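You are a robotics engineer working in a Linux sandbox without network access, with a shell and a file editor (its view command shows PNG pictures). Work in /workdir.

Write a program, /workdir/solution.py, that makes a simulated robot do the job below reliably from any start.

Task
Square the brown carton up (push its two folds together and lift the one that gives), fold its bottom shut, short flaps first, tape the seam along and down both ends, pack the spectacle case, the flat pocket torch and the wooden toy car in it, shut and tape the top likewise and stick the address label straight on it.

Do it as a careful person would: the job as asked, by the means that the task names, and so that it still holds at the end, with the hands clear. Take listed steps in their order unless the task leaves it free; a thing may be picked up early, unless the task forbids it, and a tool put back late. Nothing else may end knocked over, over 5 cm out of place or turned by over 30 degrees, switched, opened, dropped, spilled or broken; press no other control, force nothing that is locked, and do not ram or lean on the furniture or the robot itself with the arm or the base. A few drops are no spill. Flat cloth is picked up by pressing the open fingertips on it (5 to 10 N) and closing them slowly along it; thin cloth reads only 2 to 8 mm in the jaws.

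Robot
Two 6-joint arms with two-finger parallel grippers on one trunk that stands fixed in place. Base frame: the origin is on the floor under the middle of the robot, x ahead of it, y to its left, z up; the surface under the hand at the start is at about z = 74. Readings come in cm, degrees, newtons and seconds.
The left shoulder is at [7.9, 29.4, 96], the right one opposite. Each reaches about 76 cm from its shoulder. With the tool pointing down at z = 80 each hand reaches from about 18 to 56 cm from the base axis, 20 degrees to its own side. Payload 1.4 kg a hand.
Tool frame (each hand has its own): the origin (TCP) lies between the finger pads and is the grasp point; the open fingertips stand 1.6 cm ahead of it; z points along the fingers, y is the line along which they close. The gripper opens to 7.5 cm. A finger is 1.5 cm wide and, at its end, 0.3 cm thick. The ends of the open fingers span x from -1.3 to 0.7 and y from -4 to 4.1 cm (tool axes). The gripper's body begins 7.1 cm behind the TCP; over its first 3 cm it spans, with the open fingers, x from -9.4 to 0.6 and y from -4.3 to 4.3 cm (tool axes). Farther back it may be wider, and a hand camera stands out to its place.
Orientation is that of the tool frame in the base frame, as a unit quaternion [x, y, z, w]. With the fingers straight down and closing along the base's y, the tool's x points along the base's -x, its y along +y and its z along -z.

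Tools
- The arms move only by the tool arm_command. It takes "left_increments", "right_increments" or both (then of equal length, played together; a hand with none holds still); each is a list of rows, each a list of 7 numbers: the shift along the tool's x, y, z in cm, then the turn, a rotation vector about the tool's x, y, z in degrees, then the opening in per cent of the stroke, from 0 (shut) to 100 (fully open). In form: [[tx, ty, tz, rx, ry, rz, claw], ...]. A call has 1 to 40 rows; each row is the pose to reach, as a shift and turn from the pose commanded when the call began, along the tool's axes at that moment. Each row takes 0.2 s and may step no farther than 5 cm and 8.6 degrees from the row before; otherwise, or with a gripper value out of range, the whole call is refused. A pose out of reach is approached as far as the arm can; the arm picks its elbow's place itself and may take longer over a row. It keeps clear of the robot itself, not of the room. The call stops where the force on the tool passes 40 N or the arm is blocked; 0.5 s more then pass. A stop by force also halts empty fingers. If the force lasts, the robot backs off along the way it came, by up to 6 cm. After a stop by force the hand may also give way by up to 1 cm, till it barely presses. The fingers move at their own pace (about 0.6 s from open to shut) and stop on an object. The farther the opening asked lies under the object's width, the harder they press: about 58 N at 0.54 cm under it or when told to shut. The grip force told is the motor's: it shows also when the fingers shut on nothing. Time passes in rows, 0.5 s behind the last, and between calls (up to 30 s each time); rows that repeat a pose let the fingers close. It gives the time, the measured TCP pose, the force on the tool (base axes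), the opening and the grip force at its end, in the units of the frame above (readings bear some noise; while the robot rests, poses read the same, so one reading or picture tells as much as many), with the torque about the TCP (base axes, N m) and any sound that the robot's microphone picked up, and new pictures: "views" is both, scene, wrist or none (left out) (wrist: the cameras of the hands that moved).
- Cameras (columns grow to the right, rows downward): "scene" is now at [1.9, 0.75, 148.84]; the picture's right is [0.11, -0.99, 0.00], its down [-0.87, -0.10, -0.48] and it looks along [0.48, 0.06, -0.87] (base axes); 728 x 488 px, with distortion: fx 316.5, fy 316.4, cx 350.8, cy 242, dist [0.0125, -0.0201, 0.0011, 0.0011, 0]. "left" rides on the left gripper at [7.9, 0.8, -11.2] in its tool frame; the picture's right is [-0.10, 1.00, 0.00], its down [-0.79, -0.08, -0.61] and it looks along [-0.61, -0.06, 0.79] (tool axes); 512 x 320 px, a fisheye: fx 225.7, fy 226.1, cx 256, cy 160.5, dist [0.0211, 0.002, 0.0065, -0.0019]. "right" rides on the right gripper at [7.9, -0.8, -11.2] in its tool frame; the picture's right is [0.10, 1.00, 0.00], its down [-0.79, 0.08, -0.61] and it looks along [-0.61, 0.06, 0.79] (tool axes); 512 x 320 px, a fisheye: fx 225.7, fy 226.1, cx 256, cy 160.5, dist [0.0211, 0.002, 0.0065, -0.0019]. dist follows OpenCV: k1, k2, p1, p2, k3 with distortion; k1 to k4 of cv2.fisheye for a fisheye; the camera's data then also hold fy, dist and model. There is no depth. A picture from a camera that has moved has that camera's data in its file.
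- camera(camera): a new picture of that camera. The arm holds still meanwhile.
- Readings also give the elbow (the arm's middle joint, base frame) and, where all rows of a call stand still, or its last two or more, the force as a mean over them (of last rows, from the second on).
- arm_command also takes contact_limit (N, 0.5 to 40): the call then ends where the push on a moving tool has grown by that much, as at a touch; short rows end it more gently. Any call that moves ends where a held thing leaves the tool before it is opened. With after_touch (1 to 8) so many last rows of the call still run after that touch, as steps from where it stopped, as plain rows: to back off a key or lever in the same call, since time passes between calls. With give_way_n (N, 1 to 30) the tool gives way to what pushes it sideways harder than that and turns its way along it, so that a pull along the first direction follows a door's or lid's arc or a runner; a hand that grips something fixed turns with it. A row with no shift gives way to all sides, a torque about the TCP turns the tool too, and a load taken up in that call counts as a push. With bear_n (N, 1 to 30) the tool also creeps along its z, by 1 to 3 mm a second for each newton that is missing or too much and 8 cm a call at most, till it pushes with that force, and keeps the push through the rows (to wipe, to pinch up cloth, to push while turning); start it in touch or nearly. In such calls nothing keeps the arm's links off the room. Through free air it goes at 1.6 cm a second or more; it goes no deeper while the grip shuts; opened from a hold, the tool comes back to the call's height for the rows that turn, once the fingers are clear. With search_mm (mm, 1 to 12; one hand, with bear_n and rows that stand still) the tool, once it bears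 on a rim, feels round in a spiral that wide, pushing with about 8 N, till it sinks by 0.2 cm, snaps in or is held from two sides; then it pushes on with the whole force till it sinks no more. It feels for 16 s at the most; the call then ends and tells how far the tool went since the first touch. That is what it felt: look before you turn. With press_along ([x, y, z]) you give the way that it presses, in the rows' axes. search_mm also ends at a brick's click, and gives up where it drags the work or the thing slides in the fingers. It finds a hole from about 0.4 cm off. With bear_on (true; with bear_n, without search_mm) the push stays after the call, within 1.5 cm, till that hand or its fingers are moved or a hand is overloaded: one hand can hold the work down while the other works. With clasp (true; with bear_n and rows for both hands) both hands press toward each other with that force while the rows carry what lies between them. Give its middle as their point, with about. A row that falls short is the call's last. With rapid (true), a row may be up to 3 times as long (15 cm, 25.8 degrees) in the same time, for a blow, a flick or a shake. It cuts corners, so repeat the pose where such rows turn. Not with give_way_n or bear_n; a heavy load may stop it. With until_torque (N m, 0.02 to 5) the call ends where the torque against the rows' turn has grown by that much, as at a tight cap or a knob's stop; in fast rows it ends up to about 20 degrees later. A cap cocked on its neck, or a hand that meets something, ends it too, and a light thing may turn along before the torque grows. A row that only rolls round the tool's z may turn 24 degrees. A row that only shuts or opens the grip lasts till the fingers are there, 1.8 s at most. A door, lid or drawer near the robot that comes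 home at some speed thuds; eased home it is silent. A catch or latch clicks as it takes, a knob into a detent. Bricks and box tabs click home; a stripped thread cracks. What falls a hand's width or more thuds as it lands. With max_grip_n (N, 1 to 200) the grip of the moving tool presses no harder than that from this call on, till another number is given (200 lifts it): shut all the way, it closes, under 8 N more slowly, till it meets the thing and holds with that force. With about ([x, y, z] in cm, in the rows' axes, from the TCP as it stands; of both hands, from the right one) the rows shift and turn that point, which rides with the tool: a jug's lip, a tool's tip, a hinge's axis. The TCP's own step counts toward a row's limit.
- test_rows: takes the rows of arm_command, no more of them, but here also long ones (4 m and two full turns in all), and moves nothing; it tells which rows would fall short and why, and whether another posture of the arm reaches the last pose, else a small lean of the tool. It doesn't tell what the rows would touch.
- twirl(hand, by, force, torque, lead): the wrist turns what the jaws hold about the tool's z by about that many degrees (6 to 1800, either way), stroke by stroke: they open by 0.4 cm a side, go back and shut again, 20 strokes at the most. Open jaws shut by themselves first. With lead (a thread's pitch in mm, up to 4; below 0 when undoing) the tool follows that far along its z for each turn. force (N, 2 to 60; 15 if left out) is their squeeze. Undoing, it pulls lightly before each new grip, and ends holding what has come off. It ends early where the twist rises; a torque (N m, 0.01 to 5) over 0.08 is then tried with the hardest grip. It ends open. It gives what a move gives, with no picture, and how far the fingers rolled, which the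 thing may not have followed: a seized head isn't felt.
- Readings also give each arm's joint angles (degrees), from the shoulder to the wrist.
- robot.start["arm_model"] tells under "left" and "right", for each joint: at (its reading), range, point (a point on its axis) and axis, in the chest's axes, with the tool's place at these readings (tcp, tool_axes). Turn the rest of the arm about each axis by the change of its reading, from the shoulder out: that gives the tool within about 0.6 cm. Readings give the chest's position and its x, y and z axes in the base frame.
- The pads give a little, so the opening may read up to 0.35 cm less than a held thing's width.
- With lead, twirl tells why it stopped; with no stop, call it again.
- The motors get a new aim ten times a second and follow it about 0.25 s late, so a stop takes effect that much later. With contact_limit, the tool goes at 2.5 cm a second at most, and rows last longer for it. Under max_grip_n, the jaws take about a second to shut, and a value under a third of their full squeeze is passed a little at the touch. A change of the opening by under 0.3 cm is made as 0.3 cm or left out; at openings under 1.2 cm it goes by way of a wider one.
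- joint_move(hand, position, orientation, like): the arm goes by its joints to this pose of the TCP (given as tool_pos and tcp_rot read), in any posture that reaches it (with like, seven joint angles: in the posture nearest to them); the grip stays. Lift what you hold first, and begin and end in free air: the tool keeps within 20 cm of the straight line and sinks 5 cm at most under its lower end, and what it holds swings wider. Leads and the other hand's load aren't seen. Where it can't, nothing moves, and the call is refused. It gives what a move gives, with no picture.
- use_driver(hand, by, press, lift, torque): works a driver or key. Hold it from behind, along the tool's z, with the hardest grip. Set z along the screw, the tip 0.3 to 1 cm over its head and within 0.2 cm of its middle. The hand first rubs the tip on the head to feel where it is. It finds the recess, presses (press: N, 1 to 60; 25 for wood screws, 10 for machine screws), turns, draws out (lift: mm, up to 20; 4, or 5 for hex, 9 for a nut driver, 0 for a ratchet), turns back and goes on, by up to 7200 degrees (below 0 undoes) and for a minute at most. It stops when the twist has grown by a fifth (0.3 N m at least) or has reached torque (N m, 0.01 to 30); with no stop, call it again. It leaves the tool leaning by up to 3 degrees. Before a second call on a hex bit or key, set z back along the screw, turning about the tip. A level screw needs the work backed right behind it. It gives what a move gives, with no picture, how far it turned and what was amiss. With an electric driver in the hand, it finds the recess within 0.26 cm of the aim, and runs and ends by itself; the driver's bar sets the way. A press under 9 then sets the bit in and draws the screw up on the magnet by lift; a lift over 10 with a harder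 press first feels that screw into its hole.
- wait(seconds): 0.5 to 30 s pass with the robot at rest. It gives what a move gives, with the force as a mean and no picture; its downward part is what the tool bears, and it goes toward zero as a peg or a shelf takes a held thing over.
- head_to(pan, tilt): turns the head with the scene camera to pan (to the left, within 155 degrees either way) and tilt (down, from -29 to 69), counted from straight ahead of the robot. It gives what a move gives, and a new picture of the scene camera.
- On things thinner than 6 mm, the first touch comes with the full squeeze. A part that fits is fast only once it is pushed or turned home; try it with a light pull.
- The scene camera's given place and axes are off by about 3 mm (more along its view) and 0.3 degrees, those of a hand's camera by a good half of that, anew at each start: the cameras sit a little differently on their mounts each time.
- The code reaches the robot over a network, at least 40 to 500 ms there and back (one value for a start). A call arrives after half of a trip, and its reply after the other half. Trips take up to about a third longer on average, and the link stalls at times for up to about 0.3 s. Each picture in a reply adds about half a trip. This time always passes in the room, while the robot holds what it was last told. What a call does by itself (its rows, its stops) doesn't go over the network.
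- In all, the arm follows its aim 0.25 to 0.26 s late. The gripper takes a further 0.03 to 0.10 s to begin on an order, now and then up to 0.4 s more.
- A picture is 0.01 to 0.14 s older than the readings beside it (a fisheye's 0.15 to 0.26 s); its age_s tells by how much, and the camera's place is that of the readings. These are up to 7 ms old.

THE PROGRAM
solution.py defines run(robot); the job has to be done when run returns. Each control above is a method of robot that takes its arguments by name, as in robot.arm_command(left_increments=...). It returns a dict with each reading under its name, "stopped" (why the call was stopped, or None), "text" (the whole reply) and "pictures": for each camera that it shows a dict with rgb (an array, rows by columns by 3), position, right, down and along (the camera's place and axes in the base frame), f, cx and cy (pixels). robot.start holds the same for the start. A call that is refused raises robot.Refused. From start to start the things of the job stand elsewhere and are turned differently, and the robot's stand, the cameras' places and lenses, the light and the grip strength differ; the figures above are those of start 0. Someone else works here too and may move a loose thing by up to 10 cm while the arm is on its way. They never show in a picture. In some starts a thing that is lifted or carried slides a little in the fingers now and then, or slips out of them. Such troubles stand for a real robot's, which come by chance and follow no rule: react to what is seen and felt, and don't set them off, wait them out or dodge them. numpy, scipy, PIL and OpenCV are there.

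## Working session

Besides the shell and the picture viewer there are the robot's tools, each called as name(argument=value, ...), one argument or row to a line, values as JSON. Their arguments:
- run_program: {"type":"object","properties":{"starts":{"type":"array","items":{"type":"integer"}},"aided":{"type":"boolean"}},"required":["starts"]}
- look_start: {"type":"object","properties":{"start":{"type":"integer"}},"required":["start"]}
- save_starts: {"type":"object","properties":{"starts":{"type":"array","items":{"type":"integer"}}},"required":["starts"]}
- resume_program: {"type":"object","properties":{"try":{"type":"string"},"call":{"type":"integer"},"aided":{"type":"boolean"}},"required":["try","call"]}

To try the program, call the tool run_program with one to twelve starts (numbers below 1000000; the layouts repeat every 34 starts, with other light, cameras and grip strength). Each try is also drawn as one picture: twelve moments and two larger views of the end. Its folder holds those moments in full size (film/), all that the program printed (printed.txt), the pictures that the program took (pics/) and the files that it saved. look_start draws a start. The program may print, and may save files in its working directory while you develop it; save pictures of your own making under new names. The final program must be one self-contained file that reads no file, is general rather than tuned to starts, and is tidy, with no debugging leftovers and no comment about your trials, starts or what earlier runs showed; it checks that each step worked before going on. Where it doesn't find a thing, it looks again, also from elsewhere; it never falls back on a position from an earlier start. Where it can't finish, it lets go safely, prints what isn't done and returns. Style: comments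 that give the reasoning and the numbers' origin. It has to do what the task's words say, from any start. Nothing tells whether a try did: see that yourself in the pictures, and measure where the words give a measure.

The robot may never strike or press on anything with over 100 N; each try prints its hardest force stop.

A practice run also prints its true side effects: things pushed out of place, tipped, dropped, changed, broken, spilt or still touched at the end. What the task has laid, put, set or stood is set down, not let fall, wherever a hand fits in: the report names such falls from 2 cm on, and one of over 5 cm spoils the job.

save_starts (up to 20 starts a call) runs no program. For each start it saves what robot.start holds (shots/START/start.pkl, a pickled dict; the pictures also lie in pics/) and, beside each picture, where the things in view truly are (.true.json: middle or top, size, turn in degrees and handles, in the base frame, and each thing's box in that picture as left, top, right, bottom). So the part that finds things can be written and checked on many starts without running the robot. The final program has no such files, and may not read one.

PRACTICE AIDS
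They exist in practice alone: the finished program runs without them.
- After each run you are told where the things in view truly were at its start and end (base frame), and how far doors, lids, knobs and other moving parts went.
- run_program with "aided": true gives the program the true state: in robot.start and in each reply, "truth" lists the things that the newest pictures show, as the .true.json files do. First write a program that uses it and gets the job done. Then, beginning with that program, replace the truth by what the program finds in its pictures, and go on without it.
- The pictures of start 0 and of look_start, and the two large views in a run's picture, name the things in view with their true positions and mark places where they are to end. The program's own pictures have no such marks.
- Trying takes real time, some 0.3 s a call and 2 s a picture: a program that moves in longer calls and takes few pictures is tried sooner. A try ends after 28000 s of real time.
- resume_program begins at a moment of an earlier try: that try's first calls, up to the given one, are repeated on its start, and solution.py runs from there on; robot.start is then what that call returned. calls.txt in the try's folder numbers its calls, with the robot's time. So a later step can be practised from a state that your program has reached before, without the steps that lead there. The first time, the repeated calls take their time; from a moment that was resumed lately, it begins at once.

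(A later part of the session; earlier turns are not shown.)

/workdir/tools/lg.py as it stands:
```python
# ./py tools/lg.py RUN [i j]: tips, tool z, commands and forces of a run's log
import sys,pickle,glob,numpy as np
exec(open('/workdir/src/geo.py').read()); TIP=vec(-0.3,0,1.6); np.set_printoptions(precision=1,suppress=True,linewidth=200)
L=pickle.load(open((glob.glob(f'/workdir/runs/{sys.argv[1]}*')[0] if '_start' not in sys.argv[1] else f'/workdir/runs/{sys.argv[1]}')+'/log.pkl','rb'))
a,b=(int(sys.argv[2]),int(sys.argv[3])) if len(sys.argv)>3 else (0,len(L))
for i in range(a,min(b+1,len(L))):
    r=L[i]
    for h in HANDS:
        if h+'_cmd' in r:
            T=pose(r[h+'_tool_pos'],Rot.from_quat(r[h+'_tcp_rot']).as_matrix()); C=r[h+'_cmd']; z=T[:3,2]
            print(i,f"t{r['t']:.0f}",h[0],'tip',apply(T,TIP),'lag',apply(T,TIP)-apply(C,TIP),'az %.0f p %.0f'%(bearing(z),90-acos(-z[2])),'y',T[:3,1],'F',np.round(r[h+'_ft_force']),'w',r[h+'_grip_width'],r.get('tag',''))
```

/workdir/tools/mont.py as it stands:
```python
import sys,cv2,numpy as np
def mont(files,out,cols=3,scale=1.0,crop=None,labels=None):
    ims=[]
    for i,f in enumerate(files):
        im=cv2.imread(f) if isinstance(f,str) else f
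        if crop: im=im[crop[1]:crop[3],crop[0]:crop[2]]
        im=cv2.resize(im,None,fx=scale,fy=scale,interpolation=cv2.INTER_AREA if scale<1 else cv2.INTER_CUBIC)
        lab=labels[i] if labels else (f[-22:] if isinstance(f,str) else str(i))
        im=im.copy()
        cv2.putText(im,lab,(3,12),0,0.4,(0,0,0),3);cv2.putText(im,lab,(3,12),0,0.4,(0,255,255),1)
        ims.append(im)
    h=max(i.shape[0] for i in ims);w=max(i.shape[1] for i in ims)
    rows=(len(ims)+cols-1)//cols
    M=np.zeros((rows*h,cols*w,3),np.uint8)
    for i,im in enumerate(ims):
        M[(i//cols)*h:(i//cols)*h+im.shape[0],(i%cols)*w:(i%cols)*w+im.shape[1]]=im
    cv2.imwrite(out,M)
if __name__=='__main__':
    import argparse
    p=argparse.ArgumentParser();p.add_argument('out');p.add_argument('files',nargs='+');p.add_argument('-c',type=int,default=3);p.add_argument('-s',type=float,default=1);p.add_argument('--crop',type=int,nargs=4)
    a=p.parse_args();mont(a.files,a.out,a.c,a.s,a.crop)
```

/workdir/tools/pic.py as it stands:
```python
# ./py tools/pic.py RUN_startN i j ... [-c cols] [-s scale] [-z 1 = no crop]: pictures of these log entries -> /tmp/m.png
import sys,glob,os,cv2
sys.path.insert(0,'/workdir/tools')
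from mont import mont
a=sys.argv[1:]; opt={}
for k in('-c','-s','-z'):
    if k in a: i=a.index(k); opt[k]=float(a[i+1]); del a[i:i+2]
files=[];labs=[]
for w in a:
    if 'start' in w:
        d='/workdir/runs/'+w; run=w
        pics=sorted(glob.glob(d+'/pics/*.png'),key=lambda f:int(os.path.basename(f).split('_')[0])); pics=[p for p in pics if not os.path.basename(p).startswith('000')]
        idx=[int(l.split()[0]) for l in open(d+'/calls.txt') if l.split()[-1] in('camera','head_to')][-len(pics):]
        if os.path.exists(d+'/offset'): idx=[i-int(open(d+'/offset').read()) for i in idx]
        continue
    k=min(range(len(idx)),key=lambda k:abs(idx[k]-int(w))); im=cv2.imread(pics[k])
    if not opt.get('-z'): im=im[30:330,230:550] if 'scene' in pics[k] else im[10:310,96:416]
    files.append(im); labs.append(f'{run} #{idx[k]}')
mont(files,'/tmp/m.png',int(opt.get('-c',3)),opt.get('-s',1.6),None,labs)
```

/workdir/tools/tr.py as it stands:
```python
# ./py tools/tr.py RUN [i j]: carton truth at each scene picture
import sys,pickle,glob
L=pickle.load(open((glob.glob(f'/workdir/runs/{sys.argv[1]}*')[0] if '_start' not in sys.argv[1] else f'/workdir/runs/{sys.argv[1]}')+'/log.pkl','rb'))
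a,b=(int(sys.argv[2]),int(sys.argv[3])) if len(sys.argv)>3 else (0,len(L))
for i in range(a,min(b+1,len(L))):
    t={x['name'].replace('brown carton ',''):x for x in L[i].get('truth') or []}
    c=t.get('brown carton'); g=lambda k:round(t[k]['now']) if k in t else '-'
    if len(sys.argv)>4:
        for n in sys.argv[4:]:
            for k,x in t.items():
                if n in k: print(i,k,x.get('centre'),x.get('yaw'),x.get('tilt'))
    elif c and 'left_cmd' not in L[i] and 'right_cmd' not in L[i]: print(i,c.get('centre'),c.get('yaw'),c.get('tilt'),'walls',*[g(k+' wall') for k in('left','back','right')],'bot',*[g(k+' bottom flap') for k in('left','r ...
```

View /tmp/m.png

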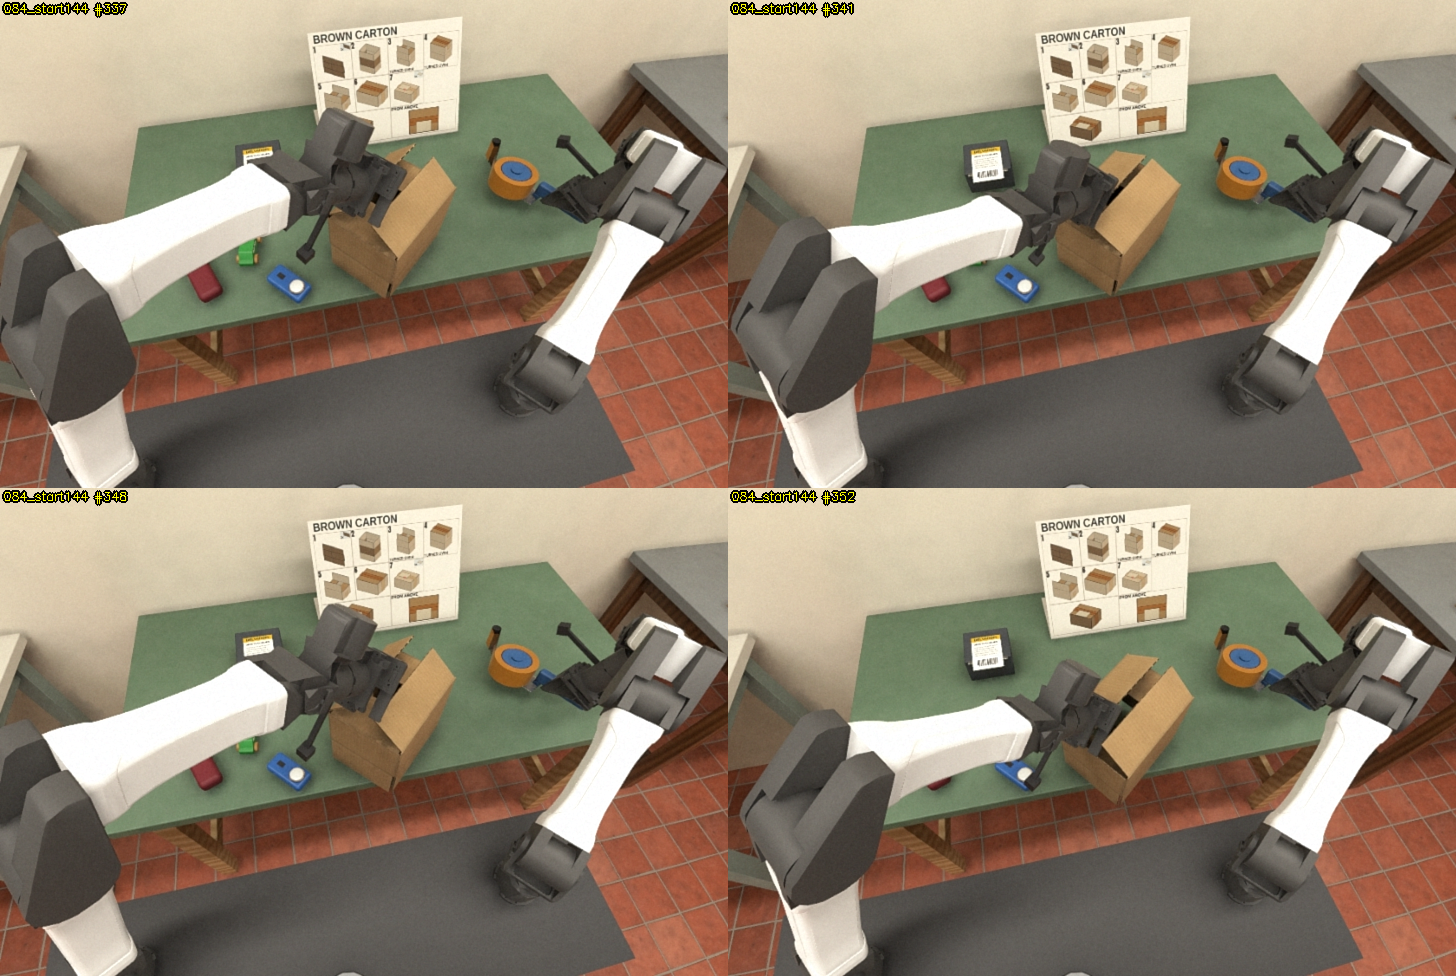

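```bash
cd /workdir && for s in 140 152; do echo "--- $s"; awk '/== hold_short_flaps/{f=1} f' runs/084_start$s/printed.txt | cut -c1-170 | grep -v "^ *$" | head -22; done; ./py tools/tr.py 084_start140 178 252 | cut -c1-110;  ./py tools/tr.py 084_start152 140 196 | cut -c1-110
```

```text
--- 140
== hold_short_flaps #145 t356 cpu39
   seen [ 46.4 -23.3  87. ] -60 90 moved [ 0.4 -0.3] err [ 1.   0.2 -0.5] -1 true shear [87.6] tilt 89
   seen [ 45.4 -22.6  87. ] -58 90 moved [-1.   0.7] err [ 0.7  0.4 -0. ] 0 true shear [87.6] tilt 90
   seen [ 45.2 -22.6  87. ] -58 90 moved [-0.2 -0.1] err [ 0.4  0.2 -0. ] 0 true shear [87.6] tilt 90
   astray -0.5 lever 4.7
== finish_long_flap #172 t409 cpu41
== slide_to #172 t409 cpu41
   seen [ 45.1 -22.8  87. ] -58 90 moved [-0.  -0.1] err [ 0.4  0.1 -0. ] 0 true shear [87.6] tilt 90
   seen [ 45.7 -22.6  87. ] -60 90 moved [0.6 0.1] err [ 0.6  0.2 -0.2] 0 true shear [87.6] tilt 90
   seen [ 47.7 -22.9  87. ] -56 90 moved [1.7 0.1] err [ 0.1 -0.8 -2. ] 1 true shear [89.7] tilt 97
   seen [ 49.9 -20.6  87. ] -56 90 moved [2.1 2.3] err [ 0.4  0.2 -0. ] 0 true shear [89.0] tilt 90
   seen [ 52.4 -18.4  87. ] -54 90 moved [2.6 2.1] err [ 0.3  0.6 -0. ] 0 true shear [89.1] tilt 90
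   astray 3.1 lever 2.1
== finish_long_flap #202 t462 cpu43
   seen [ 52.6 -18.8  87. ] -54 90 moved [ 0.2 -0.3] err [ 0.5  0.2 -0. ] 0 true shear [89.1] tilt 90
   clasp 2.2 lacking 5.2 nearer 0.0 give 0.17
   clasp 2.2 lacking -1.4 nearer 0.7 give 0.17
   seen [ 46.2 -22.6  87. ] -57 90 moved [0.2 0.4] err [ 0.6  0.1 -0. ] 1 true shear [89.3] tilt 90
== slide_to #211 t481 cpu44
   seen [ 46.3 -22.6  87. ] -59 90 moved [ 0. -0.] err [ 0.5  0.6 -0. ] -1 true shear [89.4] tilt 90
   seen [ 45.2 -23.7  87. ] -52 90 moved [-1.1 -1.2] err [ 0.5  0.3 -0. ] 0 true shear [89.0] tilt 90
  plan -0.5 take a long flap by its end (9.0, 90) l work4/ball3@1=0.9
--- 152
== hold_short_flaps #158 t374 cpu14
   seen [ 46.4 -24.2  87. ] -59 90 moved [-0.6 -1.3] err [ 1.3 -0.8 -0.8] 0 true shear [87.6] tilt 90
   seen [ 43.8 -21.5  87. ] -58 90 moved [-2.6  2.7] err [ 0.9 -0.4 -0.2] 0 true shear [87.7] tilt 90
   seen [ 43.5 -21.3  87. ] -58 90 moved [-0.3  0.2] err [ 0.7 -0.3 -0.2] 1 true shear [87.6] tilt 90
   astray -0.9 lever 4.6
== finish_long_flap #185 t429 cpu16
Trouble: the left hand has met something on its way
   at #187  ['shut_end:2401', 'shut_near_flap:2378', 'to_bench:2082', 'slide_to:2073', 'carry_clasped:2021', 'travel:696']
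   carton not seen
Trouble: lost sight of the carton
   at #195  ['take_stock:3081', 'see_again:1788']
   carton not seen
Trouble: lost sight of the carton
   at #201  ['take_stock:3081', 'see_again:1788']
   carton not seen
Trouble: lost sight of the carton
   at #207  ['take_stock:3081', 'see_again:1788']
== moved tape gun #221 t512 cpu25
== return_gun #222 t512 cpu25
Not done: fold the bottom shut; tape the bottom; turn the carton over; pack the goods; fold the top shut; tape the top; stick the label on
== done #222 t512 cpu25
178 [38.1, -26.9, 87.2] -60.0 90 walls 88 92 88 bot 85 89 -19 50 top 0 - 1 1 
186 [40.9, -26.7, 89.1] -57.0 97 walls 90 90 90 bot 89 88 70 47 top 0 - 1 8 
196 [42.7, -25.4, 87.1] -56.0 90 walls 89 91 89 bot 88 88 57 47 top 0 - 0 2 
199 [45.4, -23.9, 87.1] -54.0 90 walls 89 91 89 bot 90 90 88 47 top 0 - 0 2 
202 [45.5, -23.8, 87.1] -54.0 90 walls 89 91 89 bot 88 88 50 47 top 0 - 0 2 finish_long_flap
205 [45.5, -23.8, 87.1] -54.0 90 walls 89 91 89 bot 88 88 50 47 top 0 - 0 - 
211 [38.8, -27.2, 87.1] -58.0 90 walls 89 91 89 bot 88 88 50 47 top 0 0 2 - slide_to
215 [38.8, -27.4, 87.1] -58.0 90 walls 89 91 89 bot 88 88 50 55 top 0 - 2 -1 
220 [38.2, -29.0, 87.1] -52.0 90 walls 89 91 89 bot 88 88 50 53 top 0 - 0 2 
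223 [38.1, -29.4, 87.1] -51.0 90 walls 89 91 89 bot 88 88 50 55 top 0 - 0 1 
228 [37.0, -32.1, 87.1] -43.0 90 walls 89 91 89 bot 88 88 50 53 top 0 - 1 2 
231 [36.9, -32.3, 87.1] -43.0 90 walls 89 91 89 bot 88 88 50 57 top 0 - 1 1 
236 [36.7, -34.4, 87.1] -38.0 90 walls 89 91 89 bot 88 88 40 53 top 0 - 1 2 
239 [36.7, -34.7, 87.1] -37.0 90 walls 89 91 89 bot 88 88 40 55 top 0 - 1 1 
244 [36.5, -36.9, 87.1] -32.0 90 walls 89 91 89 bot 88 88 50 53 top 0 - 1 2 
247 [36.3, -37.4, 87.1] -29.0 90 walls 89 91 89 bot 88 88 50 54 top 0 - 1 1 
252 [35.7, -41.0, 87.1] -22.0 90 walls 89 91 89 bot 88 88 50 53 top 0 - 1 2 
140 [39.8, -26.3, 87.1] -50.0 90 walls 87 93 87 bot 49 66 -1 -1 top - 0 1 1 
143 [40.2, -26.0, 87.2] -49.0 90 walls 87 93 87 bot 49 66 -3 -1 top - 0 1 1 
147 [40.0, -26.5, 87.1] -56.0 87 walls 87 93 87 bot 49 66 -1 -1 top 0 0 1 - 
154 [39.7, -26.4, 87.2] -58.0 88 walls 89 91 89 bot 49 66 -18 -3 top 0 - 1 1 
156 [38.7, -26.8, 87.2] -57.0 90 walls 88 92 88 bot 49 66 -18 -1 top 0 - 1 1 
167 [38.1, -27.6, 87.8] -59.0 90 walls 88 92 88 bot 88 89 -18 78 top 0 - 1 2 
168 [38.1, -27.6, 87.8] -59.0 90 walls 88 92 88 bot 88 89 -18 78 top 0 - 1 2 
180 [35.9, -25.4, 87.2] -58.0 90 walls 88 92 88 bot 88 89 -18 68 top 0 0 - 1 
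182 [35.8, -25.3, 87.1] -58.0 90 walls 88 92 88 bot 89 90 -18 84 top 0 0 - 1 
185 [35.8, -25.3, 87.2] -59.0 90 walls 88 92 88 bot 88 89 -18 69 top 0 - 1 1 finish_long_flap
190 [29.3, -28.6, 87.1] -56.0 90 walls - - 87 bot - 66 -17 - top - - 1 - 
191 [29.3, -28.6, 87.1] -56.0 90 walls - - 87 bot - 66 -17 - top - - 1 - 
192 [29.3, -28.6, 87.1] -56.0 90 walls - - 87 bot - 66 -17 - top - - 1 - 
193 [29.3, -28.6, 87.1] -56.0 90 walls - - 87 bot - 66 -17 - top - - 1 - 
194 [29.3, -28.6, 87.1] -56.0 90 walls - - 87 bot - 66 -17 - top - - 1 - 
195 [29.3, -28.6, 87.1] -56.0 90 walls - - 87 bot - 66 -17 - top - - 1 - 
196 [29.3, -28.6, 87.1] -56.0 90 walls - - 87 bot - 66 -17 - top - - 1 - 
```

```bash
cd /workdir && ./py tools/pic.py 084_start144 295 304 310 084_start152 168 180 185 -c 3 -s 1.6
```

```text
(no output)
```

View /tmp/m.png

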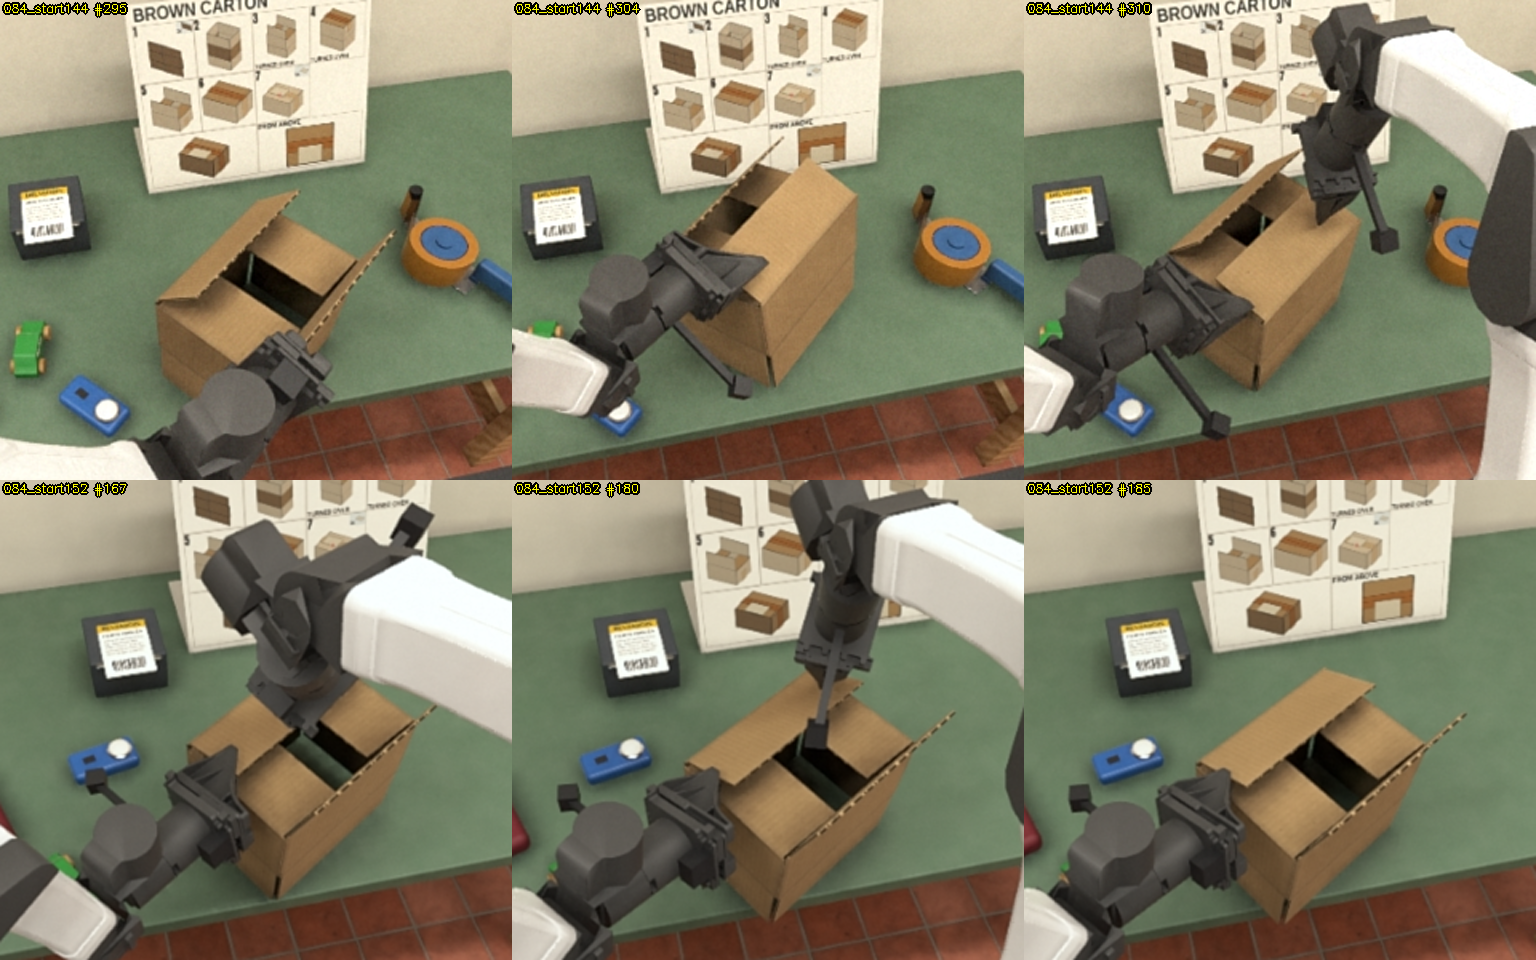

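```bash
cd /workdir && awk '/== press_long_flaps/{c++} c>=2' runs/084_start154/printed.txt | cut -c1-200 | grep -v "^ *$" | head -14; ./py tools/tr.py 084_start154 600 640 gun | head; ./py tools/lg.py 084_start154 618 628 | cut -c1-130; echo; grep -v "^ *$" runs/084_start145/printed.txt | cut -c1-220 | head -24; ./py tools/pic.py 084_start154 618 628 630 631 -c 2 -s 1 -z 1
```

```text
== press_long_flaps #621 t1357 cpu54
   heard 622 thud
#622 t1364 r [ 51.7 -53.   97.6] e [ -2.6 -23.9 -11.6] 111 F [ 1. -0. -0.] w 0.0 stopped in row 23 (right hand): the held thing left the tool; the commanded pose is now th stopped in row 23 (right han
   taping: a move was stopped in row 23 (right hand): the held thing left the tool; the commanded pose is now the measured one
Trouble: cannot find the tape gun
   at #633  ['tape_seam:2619', 'search:1166']
   seen [ 44.4 -18.5  79.4] -49 90 moved [ 0.1 -0.3] err [0.1 0.3 0.1] 1 true shear [] tilt 90
Trouble: cannot find the tape gun
   at #639  ['take_stock:3082', 'search:1166']
   seen [ 44.4 -18.6  79.4] -49 90 moved [ 0.  -0.1] err [0.  0.3 0.1] 1 true shear [] tilt 90
Trouble: cannot find the tape gun
   at #645  ['take_stock:3082', 'search:1166']
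   seen [ 44.4 -18.6  79.4] -49 90 moved [0.1 0. ] err [0.1 0.3 0.1] 1 true shear [] tilt 90
Trouble: cannot find the tape gun
607 blue tape gun [41.6, -66.6, 76.9] 11.0 0
608 blue tape gun [41.6, -66.6, 76.9] 11.0 0
609 blue tape gun [41.6, -66.6, 76.9] 11.0 0
610 blue tape gun [41.6, -66.6, 76.9] 11.0 0
611 blue tape gun [41.6, -66.6, 76.9] 11.0 0
612 blue tape gun [40.9, -66.5, 80.9] 11.0 3
613 blue tape gun [40.9, -66.5, 80.9] 11.0 3
614 blue tape gun [40.9, -66.5, 80.9] 11.0 3
615 blue tape gun [40.9, -66.5, 80.9] 11.0 3
616 blue tape gun [40.9, -66.5, 80.9] 11.0 3
618 t1357 l tip [ 40.2 -13.4  85.1] lag [ 2.9 -4.1  5.2] az -49 p 33 y [0.8 0.7 0. ] F [-1. -1. 15.] w 3.48 
622 t1364 r tip [ 52.8 -53.1  96.4] lag [ -2.7 -25.  -12.5] az 11 p 46 y [0.7 0.1 0.7] F [ 1. -0. -0.] w 0.0 
623 t1366 r tip [ 52.8 -53.1  96.4] lag [-0. -0.  0.] az 11 p 46 y [0.7 0.1 0.7] F [-0.  1.  0.] w 7.48 
624 t1367 r tip [ 52.8 -53.1  98.1] lag [-0.1 -0.1 -0.3] az 11 p 46 y [0.7 0.1 0.7] F [ 1. -0. -2.] w 7.48 
625 t1369 l tip [ 41.9 -16.1  98.1] lag [ 0.7 -1.5  5.9] az -49 p 14 y [0.8 0.7 0. ] F [-0.  1. -1.] w 3.48 
626 t1376 l tip [10.1 53.  90.1] lag [  0.6  -1.3 -12.2] az -5 p 79 y [-1.   0.1 -0.2] F [-0.  1.  0.] w 3.48 
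627 t1378 l tip [  9.3  54.3 102.3] lag [-0.1 -0.1 -0. ] az 82 p 80 y [-1.   0.1 -0. ] F [ 0.  0. -0.] w 3.48 
628 t1381 r tip [  9.6 -54.5 102.2] lag [ 0.1 -0.2 -0.1] az -80 p 80 y [1.  0.1 0. ] F [ 1. -2.  1.] w 7.48 

== survey #3 t9 cpu1
#10 t49 r [ 41.7 -52.9  82.2] e [-0.1  0.2 -0. ] 1 F [ 1. -1. -1.] w 0.0 stopped in row 4 (right hand): the held thing left the tool; the commanded pose is now the stopped in row 4 (right hand): the held thing left the t
== moved tape gun #27 t78 cpu49
  plan -0.2 slide the carton ((15, 40, 0, 0), (25, 0, 0, 0)) l own@0=0.4 r own@4=1.8
== slide_carton #60 t124 cpu50
   seen [ 34.5 -31.9  74.6] -131 2 moved [-2.   1.5] err [ 0.2  0.3 -0. ] 0 true shear [2.0] tilt 0
   seen [ 34.4 -31.9  74.6] -131 2 moved [-0.4 -0.6] err [ 0.1  0.3 -0. ] 0 true shear [2.0] tilt 0
   seen [ 34.5 -32.   74.6] -131 2 moved [-0.3 -0.6] err [ 0.1  0.2 -0. ] 1 true shear [2.0] tilt 0
   seen [ 34.3 -32.3  74.6] -131 2 moved [-0.5 -1. ] err [ 0.1  0.2 -0. ] 0 true shear [2.0] tilt 0
   seen [ 34.2 -32.7  74.5] -130 1 moved [-0.5 -1. ] err [ 0.1  0.2 -0. ] 0 true shear [2.0] tilt 0
   seen [ 33.9 -33.1  74.5] -130 1 moved [-0.6 -1. ] err [ 0.1  0.2 -0. ] 0 true shear [2.0] tilt 0
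   seen [ 33.8 -33.3  74.5] -129 1 moved [-0.4 -0.9] err [ 0.1  0.2 -0. ] 1 true shear [2.0] tilt 0
   seen [ 33.8 -33.6  74.5] -129 1 moved [-0.4 -0.9] err [ 0.1  0.2 -0. ] 1 true shear [2.0] tilt 0
   seen [ 33.5 -33.8  74.5] -128 1 moved [-0.5 -0.9] err [ 0.2  0.2 -0. ] 0 true shear [2.0] tilt 0
   seen [ 33.5 -33.8  74.5] -128 1 moved [-0.3 -0.6] err [ 0.2  0.2 -0. ] 0 true shear [2.0] tilt 0
   seen [ 33.4 -33.8  74.6] -128 1 moved [-0.3 -0.6] err [ 0.1  0.2 -0. ] 0 true shear [2.0] tilt 0
   seen [ 33.5 -33.8  74.5] -128 1 moved [-0.3 -0.6] err [ 0.2  0.2 -0. ] 0 true shear [2.0] tilt 0
   seen [ 33.5 -33.8  74.5] -128 1 moved [-0.3 -0.7] err [ 0.2  0.2 -0. ] 0 true shear [2.0] tilt 0
   seen [ 33.5 -33.8  74.6] -128 2 moved [-0.3 -0.6] err [ 0.1  0.3 -0. ] 0 true shear [2.0] tilt 0
   seen [ 33.5 -33.8  74.5] -128 1 moved [-0.3 -0.6] err [ 0.2  0.2 -0. ] 0 true shear [2.0] tilt 0
Trouble: the carton did not open
   at #492  ['form_carton:3038', 'square_up:1783']
   seen [ 33.5 -33.8  74.5] -128 1 moved [-0.3 -0.6] err [ 0.1  0.2 -0. ] 0 true shear [2.0] tilt 0
== take_stock #495 t822 cpu154
```

View /tmp/m.png

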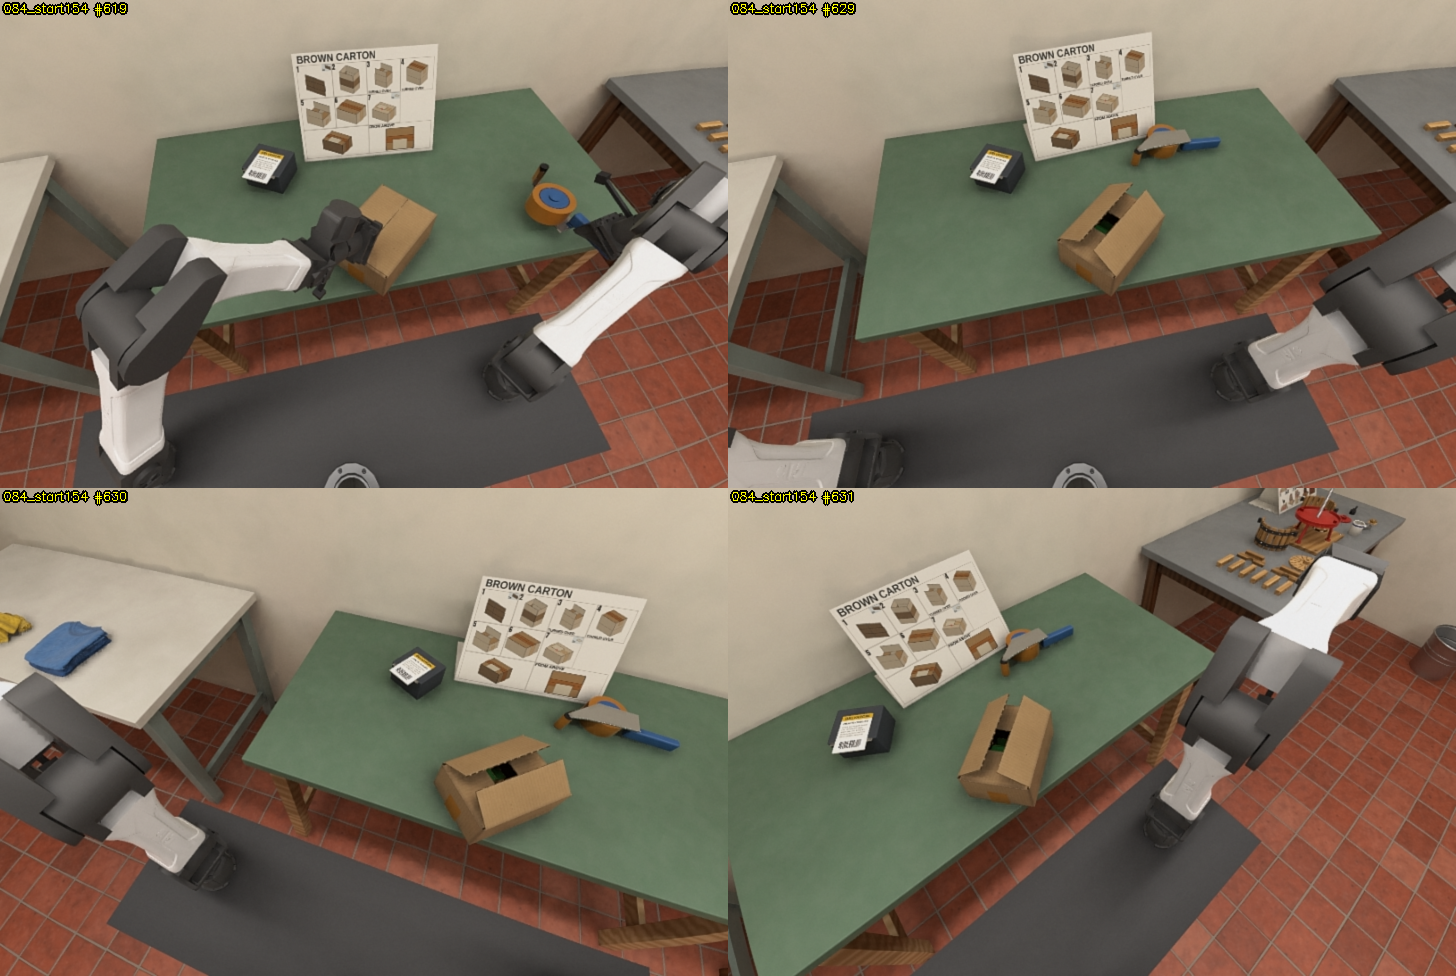

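```bash
cd /workdir && grep -v "^ *$" runs/084_start145/printed.txt | grep -v "seen" | cut -c1-200 | sed -n 1,14p; ./py tools/lg.py 084_start145 64 92 | cut -c1-125; ./py tools/pic.py 084_start145 68 91 -c 2 -s 1 -z 1
```

```text
== survey #3 t9 cpu1
#10 t49 r [ 41.7 -52.9  82.2] e [-0.1  0.2 -0. ] 1 F [ 1. -1. -1.] w 0.0 stopped in row 4 (right hand): the held thing left the tool; the commanded pose is now the stopped in row 4 (right hand): the h
== moved tape gun #27 t78 cpu49
  plan -0.2 slide the carton ((15, 40, 0, 0), (25, 0, 0, 0)) l own@0=0.4 r own@4=1.8
== slide_carton #60 t124 cpu50
Trouble: the carton did not open
   at #492  ['form_carton:3038', 'square_up:1783']
== take_stock #495 t822 cpu154
Trouble: the carton did not open
   at #1002  ['form_carton:3038', 'square_up:1783']
== take_stock #1005 t1588 cpu218
Trouble: the carton did not open
   at #1506  ['form_carton:3038', 'square_up:1783']
== take_stock #1509 t2350 cpu283
64 t135 r tip [  9.4 -54.5 102.2] lag [-0.  -0.1 -0.1] az -81 p 80 y [1.  0.1 0. ] F [ 0. -0. -1.] w 0.0 
66 t173 l tip [ 49.2 -14.7  80.1] lag [ 0.8  0.6 -0.1] az -65 p 37 y [ 0.6  0.7 -0.5] F [0. 0. 0.] w 0.0 
67 t175 r tip [ 20.1 -48.6  80.3] lag [-0.1 -0.   0.1] az 50 p 54 y [0.5 0.6 0.6] F [-1. -0.  0.] w 0.0 
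69 t177 l tip [ 48.4 -15.4  76.5] lag [ 0.7  0.6 -0.1] az -66 p 37 y [ 0.6  0.7 -0.5] F [-0.  3.  2.] w 0.0 
69 t177 r tip [ 20.2 -48.5  76.4] lag [-0.1  0.1  0. ] az 50 p 54 y [0.5 0.6 0.6] F [-0.  1.  1.] w 0.0 
70 t178 l tip [ 48.3 -15.4  76.1] lag [ 0.7  0.5 -0.2] az -66 p 37 y [ 0.6  0.7 -0.5] F [-2.  3.  2.] w 0.0 
70 t178 r tip [ 20.2 -48.5  76.2] lag [-0.   0.1  0. ] az 50 p 54 y [0.5 0.6 0.6] F [0. 1. 1.] w 0.0 
71 t179 l tip [ 48.3 -15.4  76. ] lag [ 0.7  0.5 -0. ] az -66 p 37 y [ 0.6  0.7 -0.5] F [-1.  2.  4.] w 0.0 
71 t179 r tip [ 20.2 -48.5  75.9] lag [-0.1  0.1  0.1] az 50 p 54 y [0.5 0.6 0.6] F [ 0. -1.  1.] w 0.0 
72 t180 l tip [ 48.3 -15.4  76. ] lag [0.7 0.5 0.2] az -66 p 37 y [ 0.6  0.6 -0.5] F [-3.  5.  6.] w 0.0 
72 t180 r tip [ 20.2 -48.6  75.6] lag [-0.1 -0.   0.1] az 50 p 54 y [0.5 0.6 0.6] F [-1.  1.  0.] w 0.0 
73 t181 l tip [ 48.3 -15.5  75.9] lag [0.7 0.5 0.5] az -67 p 36 y [ 0.6  0.6 -0.5] F [-2.  7. 10.] w 0.0 
73 t181 r tip [ 20.2 -48.6  75.3] lag [-0.1 -0.1  0.1] az 50 p 54 y [0.5 0.6 0.6] F [0. 0. 0.] w 0.0 
74 t182 r tip [ 20.2 -48.6  75. ] lag [-0.1 -0.   0.1] az 50 p 54 y [0.5 0.6 0.6] F [-1. -0.  3.] w 0.0 
75 t182 r tip [ 20.3 -48.5  75. ] lag [-0.   0.   0.4] az 50 p 53 y [0.5 0.6 0.6] F [-1. -1.  8.] w 0.0 
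76 t183 l tip [ 48.4 -15.5  76.2] lag [ 0.8  0.4 -0.3] az -67 p 36 y [ 0.6  0.6 -0.5] F [0. 3. 2.] w 0.0 
76 t183 r tip [ 20.3 -48.5  75.5] lag [-0.   0.  -0.1] az 50 p 54 y [0.5 0.6 0.6] F [ 0. -1. -1.] w 0.0 
77 t185 l tip [ 48.6 -15.4  76.2] lag [ 0.6  0.3 -0.3] az -66 p 37 y [ 0.6  0.7 -0.5] F [-0.  1. -0.] w 0.0 
77 t185 r tip [ 20.6 -48.2  76.2] lag [ 0.  -0.1 -0.2] az 50 p 54 y [0.5 0.6 0.6] F [ 0. -1. -0.] w 0.0 
78 t186 l tip [ 48.6 -15.5  76.2] lag [ 0.7  0.5 -0.3] az -65 p 37 y [ 0.6  0.7 -0.5] F [ 3. -2. -1.] w 0.0 
78 t186 r tip [ 20.7 -47.9  76.2] lag [-0.1 -0.  -0.1] az 50 p 54 y [0.5 0.6 0.6] F [ 0. -1. -1.] w 0.0 
79 t186 l tip [ 48.3 -15.8  76.2] lag [ 0.8  0.5 -0.4] az -65 p 37 y [ 0.6  0.7 -0.5] F [ 3. -2. -1.] w 0.0 
79 t186 r tip [ 21.  -47.5  76. ] lag [-0.1  0.1 -0.1] az 51 p 54 y [0.5 0.6 0.6] F [ 0. -2. -2.] w 0.0 
80 t187 l tip [ 48.  -16.   76.2] lag [ 0.8  0.6 -0.4] az -65 p 37 y [ 0.6  0.7 -0.5] F [3. 0. 1.] w 0.0 
80 t187 r tip [ 21.2 -47.2  76.2] lag [-0.2 -0.  -0.1] az 50 p 54 y [0.5 0.6 0.6] F [-0. -0. -0.] w 0.0 
81 t189 l tip [ 46.6 -16.8  76.9] lag [ 1.   0.6 -0.2] az -72 p 36 y [ 0.6  0.6 -0.5] F [-3.  2.  1.] w 0.0 
81 t189 r tip [ 22.2 -45.7  77.4] lag [ 0.1 -0.2 -0.1] az 50 p 49 y [0.5 0.5 0.7] F [ 0. -0. -1.] w 0.0 
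82 t191 l tip [ 49.3 -13.9  83.4] lag [ 0.7  0.6 -0.5] az -71 p 36 y [ 0.6  0.6 -0.5] F [ 1.  1. -1.] w 0.0 
82 t191 r tip [ 20.4 -47.9  84.4] lag [0.1 0.1 0.1] az 49 p 49 y [0.5 0.5 0.7] F [-1.  0. -0.] w 0.0 
84 t198 l tip [  9.7  54.6 102.4] lag [0.3 0.2 0.1] az 80 p 80 y [-1.   0.1 -0. ] F [-0.  1.  1.] w 0.0 
85 t201 r tip [  9.5 -54.1 102.2] lag [ 0.1  0.3 -0.1] az -81 p 80 y [1.  0.1 0. ] F [-2.  0.  0.] w 0.0 
87 t209 l tip [ 48.9 -14.5  80. ] lag [ 0.5  0.8 -0.2] az -65 p 38 y [ 0.6  0.7 -0.5] F [-2.  2.  1.] w 0.0 
88 t212 r tip [ 20.  -48.4  80.3] lag [-0.1  0.1  0.1] az 50 p 54 y [0.5 0.6 0.6] F [-0.  0.  0.] w 0.0 
90 t214 l tip [ 48.3 -15.4  76.3] lag [ 0.4  0.6 -0.4] az -66 p 37 y [ 0.6  0.7 -0.5] F [-2.  2.  1.] w 0.0 
90 t214 r tip [ 20.1 -48.4  76.4] lag [-0.1  0.2  0.1] az 50 p 54 y [0.5 0.6 0.6] F [-1.  2.  0.] w 0.0 
91 t214 l tip [ 48.4 -15.5  76.1] lag [ 0.5  0.6 -0.3] az -66 p 37 y [ 0.6  0.7 -0.5] F [-2.  2.  1.] w 0.0 
91 t214 r tip [ 20.1 -48.5  76.1] lag [-0.1  0.1  0.1] az 50 p 54 y [0.5 0.6 0.6] F [0. 1. 1.] w 0.0 
92 t215 l tip [ 48.4 -15.5  76. ] lag [ 0.5  0.5 -0. ] az -66 p 37 y [ 0.6  0.7 -0.5] F [-4.  4.  4.] w 0.0 
92 t215 r tip [ 20.2 -48.6  75.9] lag [-0.1  0.   0.1] az 50 p 54 y [0.5 0.6 0.6] F [-0.  1.  0.] w 0.0 
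```

View /tmp/m.png

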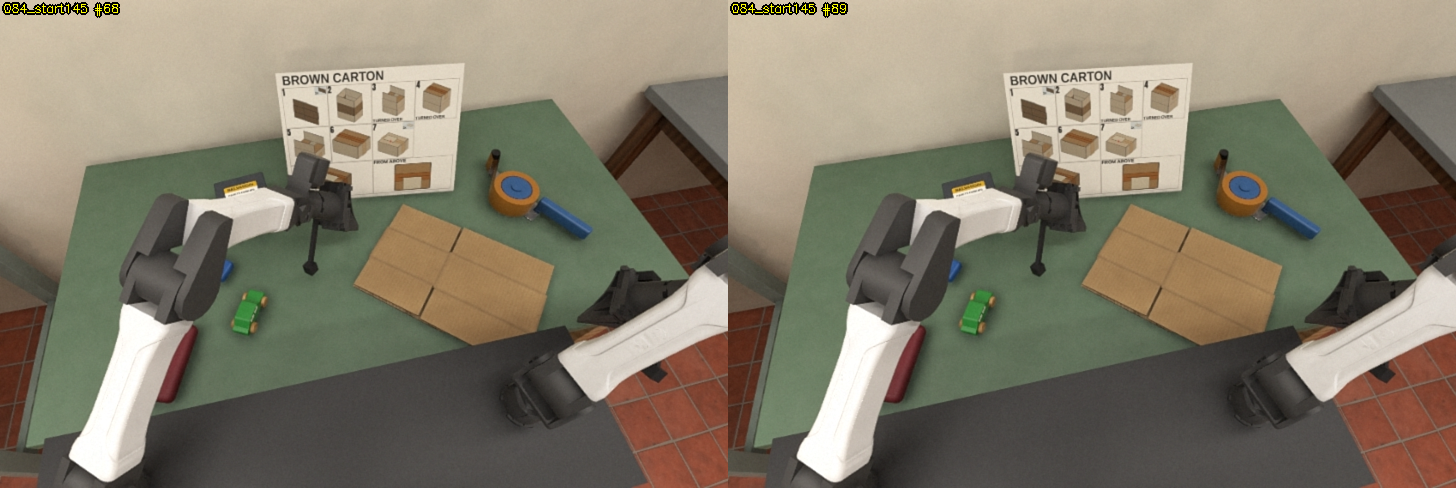

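```bash
cd /workdir && grep -v "^ *$" runs/084_start148/printed.txt | cut -c1-230 | head -40; ./py tools/tr.py 084_start148 55 145 car carton | grep -v "flap\|wall\|inside\|leaflet" | awk '{k=$2$3$4$5$6$7$8$9; if(k!=p[$2]) print; p[$2]=k}' | head -20;  ./py tools/pic.py 084_start148 2 58 63 139 -c 2 -s 1 -z 1
```

```text
== survey #3 t9 cpu1
== moved flat pocket torch #18 t50 cpu17
  plan -1.6 reach the carton's folds ((28, 10, 0, 0), (20, 0, 0, 0)) l label@7=-1.4 r own@5=0.4
#25 t65 l [29.   0.1 77.3] e [0.  0.1 0.3] 0 F [-1.  0.  1.] w 0.0  left hand out of reach, approached as far as the arm can: row 1 (row 1: the arm would meet the robot's body; short by 0.3 cm and 0.0 degrees
#25 t65 r [ 42.5 -42.6  77.2] e [-0.1  0.   0.2] 0 F [-2.  1.  0.] w 0.0  left hand out of reach, approached as far as the arm can: row 1 (row 1: the arm would meet the robot's body; short by 0.3 cm and 0.0 degrees
#26 t65 l [29.   0.1 77.3] e [0.  0.  0.3] 0 F [-1.  1.  1.] w 0.0  left hand out of reach, approached as far as the arm can: row 1 (row 1: the arm would meet the robot's body; short by 0.3 cm and 0.0 degrees
#26 t65 r [ 42.5 -42.7  77. ] e [-0.  -0.1  0.2] 0 F [-1. -1.  1.] w 0.0  left hand out of reach, approached as far as the arm can: row 1 (row 1: the arm would meet the robot's body; short by 0.3 cm and 0.0 degrees
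#28 t67 l [29.   0.1 77.3] e [0.  0.  0.6] 0 F [0. 1. 0.] w 0.0  left hand out of reach, approached as far as the arm can: row 1 (row 1: the arm would meet the robot's body; short by 0.3 cm and 0.0 degrees
#28 t67 r [ 42.5 -42.6  76.4] e [-0.1 -0.   0.2] 0 F [-1.  0.  1.] w 0.0  left hand out of reach, approached as far as the arm can: row 1 (row 1: the arm would meet the robot's body; short by 0.3 cm and 0.0 degrees
#29 t68 l [29.   0.1 77.3] e [0.  0.  0.3] 0 F [-0.  2.  1.] w 0.0  left hand out of reach, approached as far as the arm can: row 1 (row 1: the arm would meet the robot's body; short by 0.3 cm and 0.0 degrees
#29 t68 r [ 42.5 -42.6  76. ] e [-0.1 -0.   0.2] 0 F [-0.  0.  2.] w 0.0  left hand out of reach, approached as far as the arm can: row 1 (row 1: the arm would meet the robot's body; short by 0.3 cm and 0.0 degrees
#35 t73 l [29.   0.1 77.3] e [-0.   0.   1.8] 0 F [-2.  0.  1.] w 0.0  left hand out of reach, approached as far as the arm can: row 1 (row 1: the arm would meet the robot's body; short by 0.3 cm and 0.0 degrees
#37 t75 l [29.   0.1 77.3] e [0.  0.  0.6] 0 F [-1. -0.  1.] w 0.0  left hand out of reach, approached as far as the arm can: row 1 (row 1: the arm would meet the robot's body; short by 0.3 cm and 0.0 degrees
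#38 t76 l [29.   0.1 77.3] e [0.  0.  0.3] 0 F [-0.  0.  1.] w 0.0  left hand out of reach, approached as far as the arm can: row 1 (row 1: the arm would meet the robot's body; short by 0.3 cm and 0.0 degrees
#39 t76 l [29.   0.1 77.3] e [0.  0.  0.3] 0 F [-1.  1.  1.] w 0.0  left hand out of reach, approached as far as the arm can: row 1 (row 1: the arm would meet the robot's body; short by 0.3 cm and 0.0 degrees
   seen [ 35.6 -18.9  74.6] -74 2 moved [-0.4  1.6] err [-0.2 -0.4 -0. ] -1 true shear [2.0] tilt 0
  plan -0.1 move the wooden toy car () left [46. 24.]
#61 t124 l [46.4 16.7 78.2] e [ 0.1 -0.1  2.7] 1 F [-3.  1. 16.] w 7.49 stopped in row 1 (left hand): the force on the tool passed its limit at 40 N (the readings stopped in row 1 (left hand): the force on the tool passed its limi
Trouble: a move was stopped in row 1 (left hand): the force on the tool passed its limit at 40 N (the readings are from after the stop); the commanded pose is now the measured one
   at #61  ['form_carton:3038', 'square_up:1767', 'make_room:1485', 'move_good:1404', 'take_good:1354', 'take:1293', 'settle:580']
   seen [ 35.6 -18.9  74.7] -74 2 moved [ 0.3 -0.7] err [-0.3 -0.3 -0. ] -1 true shear [] tilt 0
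== take_stock #66 t130 cpu37
  plan -0.1 move the wooden toy car () left [46. 24.]
#72 t158 l [46.4 16.6 78.1] e [-0.7  0.2  2.3] 1 F [-2.  2. 17.] w 7.49 stopped in row 1 (left hand): the force on the tool passed its limit at 45 N (the readings stopped in row 1 (left hand): the force on the tool passed its limi
Trouble: a move was stopped in row 1 (left hand): the force on the tool passed its limit at 45 N (the readings are from after the stop); the commanded pose is now the measured one
   at #72  ['form_carton:3038', 'square_up:1767', 'make_room:1485', 'move_good:1404', 'take_good:1354', 'take:1293', 'settle:580']
   seen [ 35.6 -18.9  74.6] -74 2 moved [ 0.3 -0.6] err [-0.3 -0.3 -0. ] -1 true shear [] tilt 0
== take_stock #77 t164 cpu55
== moved wooden toy car #92 t210 cpu74
  plan -1.3 reach the carton's folds ((28, 0, 0, 0), (20, 0, 0, 0)) l label@8=-1.3 r own@5=1.6
#137 t279 l [45.4  9.7 77. ] e [-1.1 -0.2  0.3] 3 F [-1.  1.  0.] w 0.0 stopped in row 13 (right hand): the force on the tool passed its limit at 43 N (the readin stopped in row 13 (right hand): the force on the tool passed its li
#137 t279 r [ 33.4 -15.6  92.1] e [2.  5.4 5.2] 17 F [-1. -0.  6.] w 0.0 stopped in row 13 (right hand): the force on the tool passed its limit at 43 N (the readin stopped in row 13 (right hand): the force on the tool passed its l
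   seen [37.8 -6.6 81.6] -114 65 moved [-0.5  0.7] err [-0.4 -0.5 -0. ] 0 true shear [64.6] tilt 0
== square_up #139 t281 cpu75
  plan -4.7 stand the carton up (25, 7, -75, 6.2) l work12/ball23@1=-2.6
Trouble: found no way to stand the carton up
   at #141  ['form_carton:3040', 'stand_up:1905']
   seen [37.9 -6.6 81.6] -114 65 moved [ 0.1 -0. ] err [-0.4 -0.5 -0. ] 0 true shear [] tilt 0
== take_stock #144 t291 cpu76
  plan -4.5 stand the carton up (25, 7, -75, 6.2) l work12/ball23@1=-2.7
55 brown carton [33.6, -10.9, 74.2] -73.0 0
55 wooden toy car [46.5, 17.5, 75.9] 98.0 0
83 wooden toy car [46.5, 17.5, 80.0] 98.0 0
84 wooden toy car [45.3, 24.4, 79.1] 63.0 3
85 wooden toy car [45.3, 24.5, 79.1] 63.0 3
87 wooden toy car [45.5, 24.5, 76.2] 63.0 3
88 wooden toy car [45.5, 24.5, 76.0] 62.0 3
89 wooden toy car [45.5, 24.5, 75.9] 62.0 0
139 brown carton [39.6, -3.1, 74.2] -114.0 0
```

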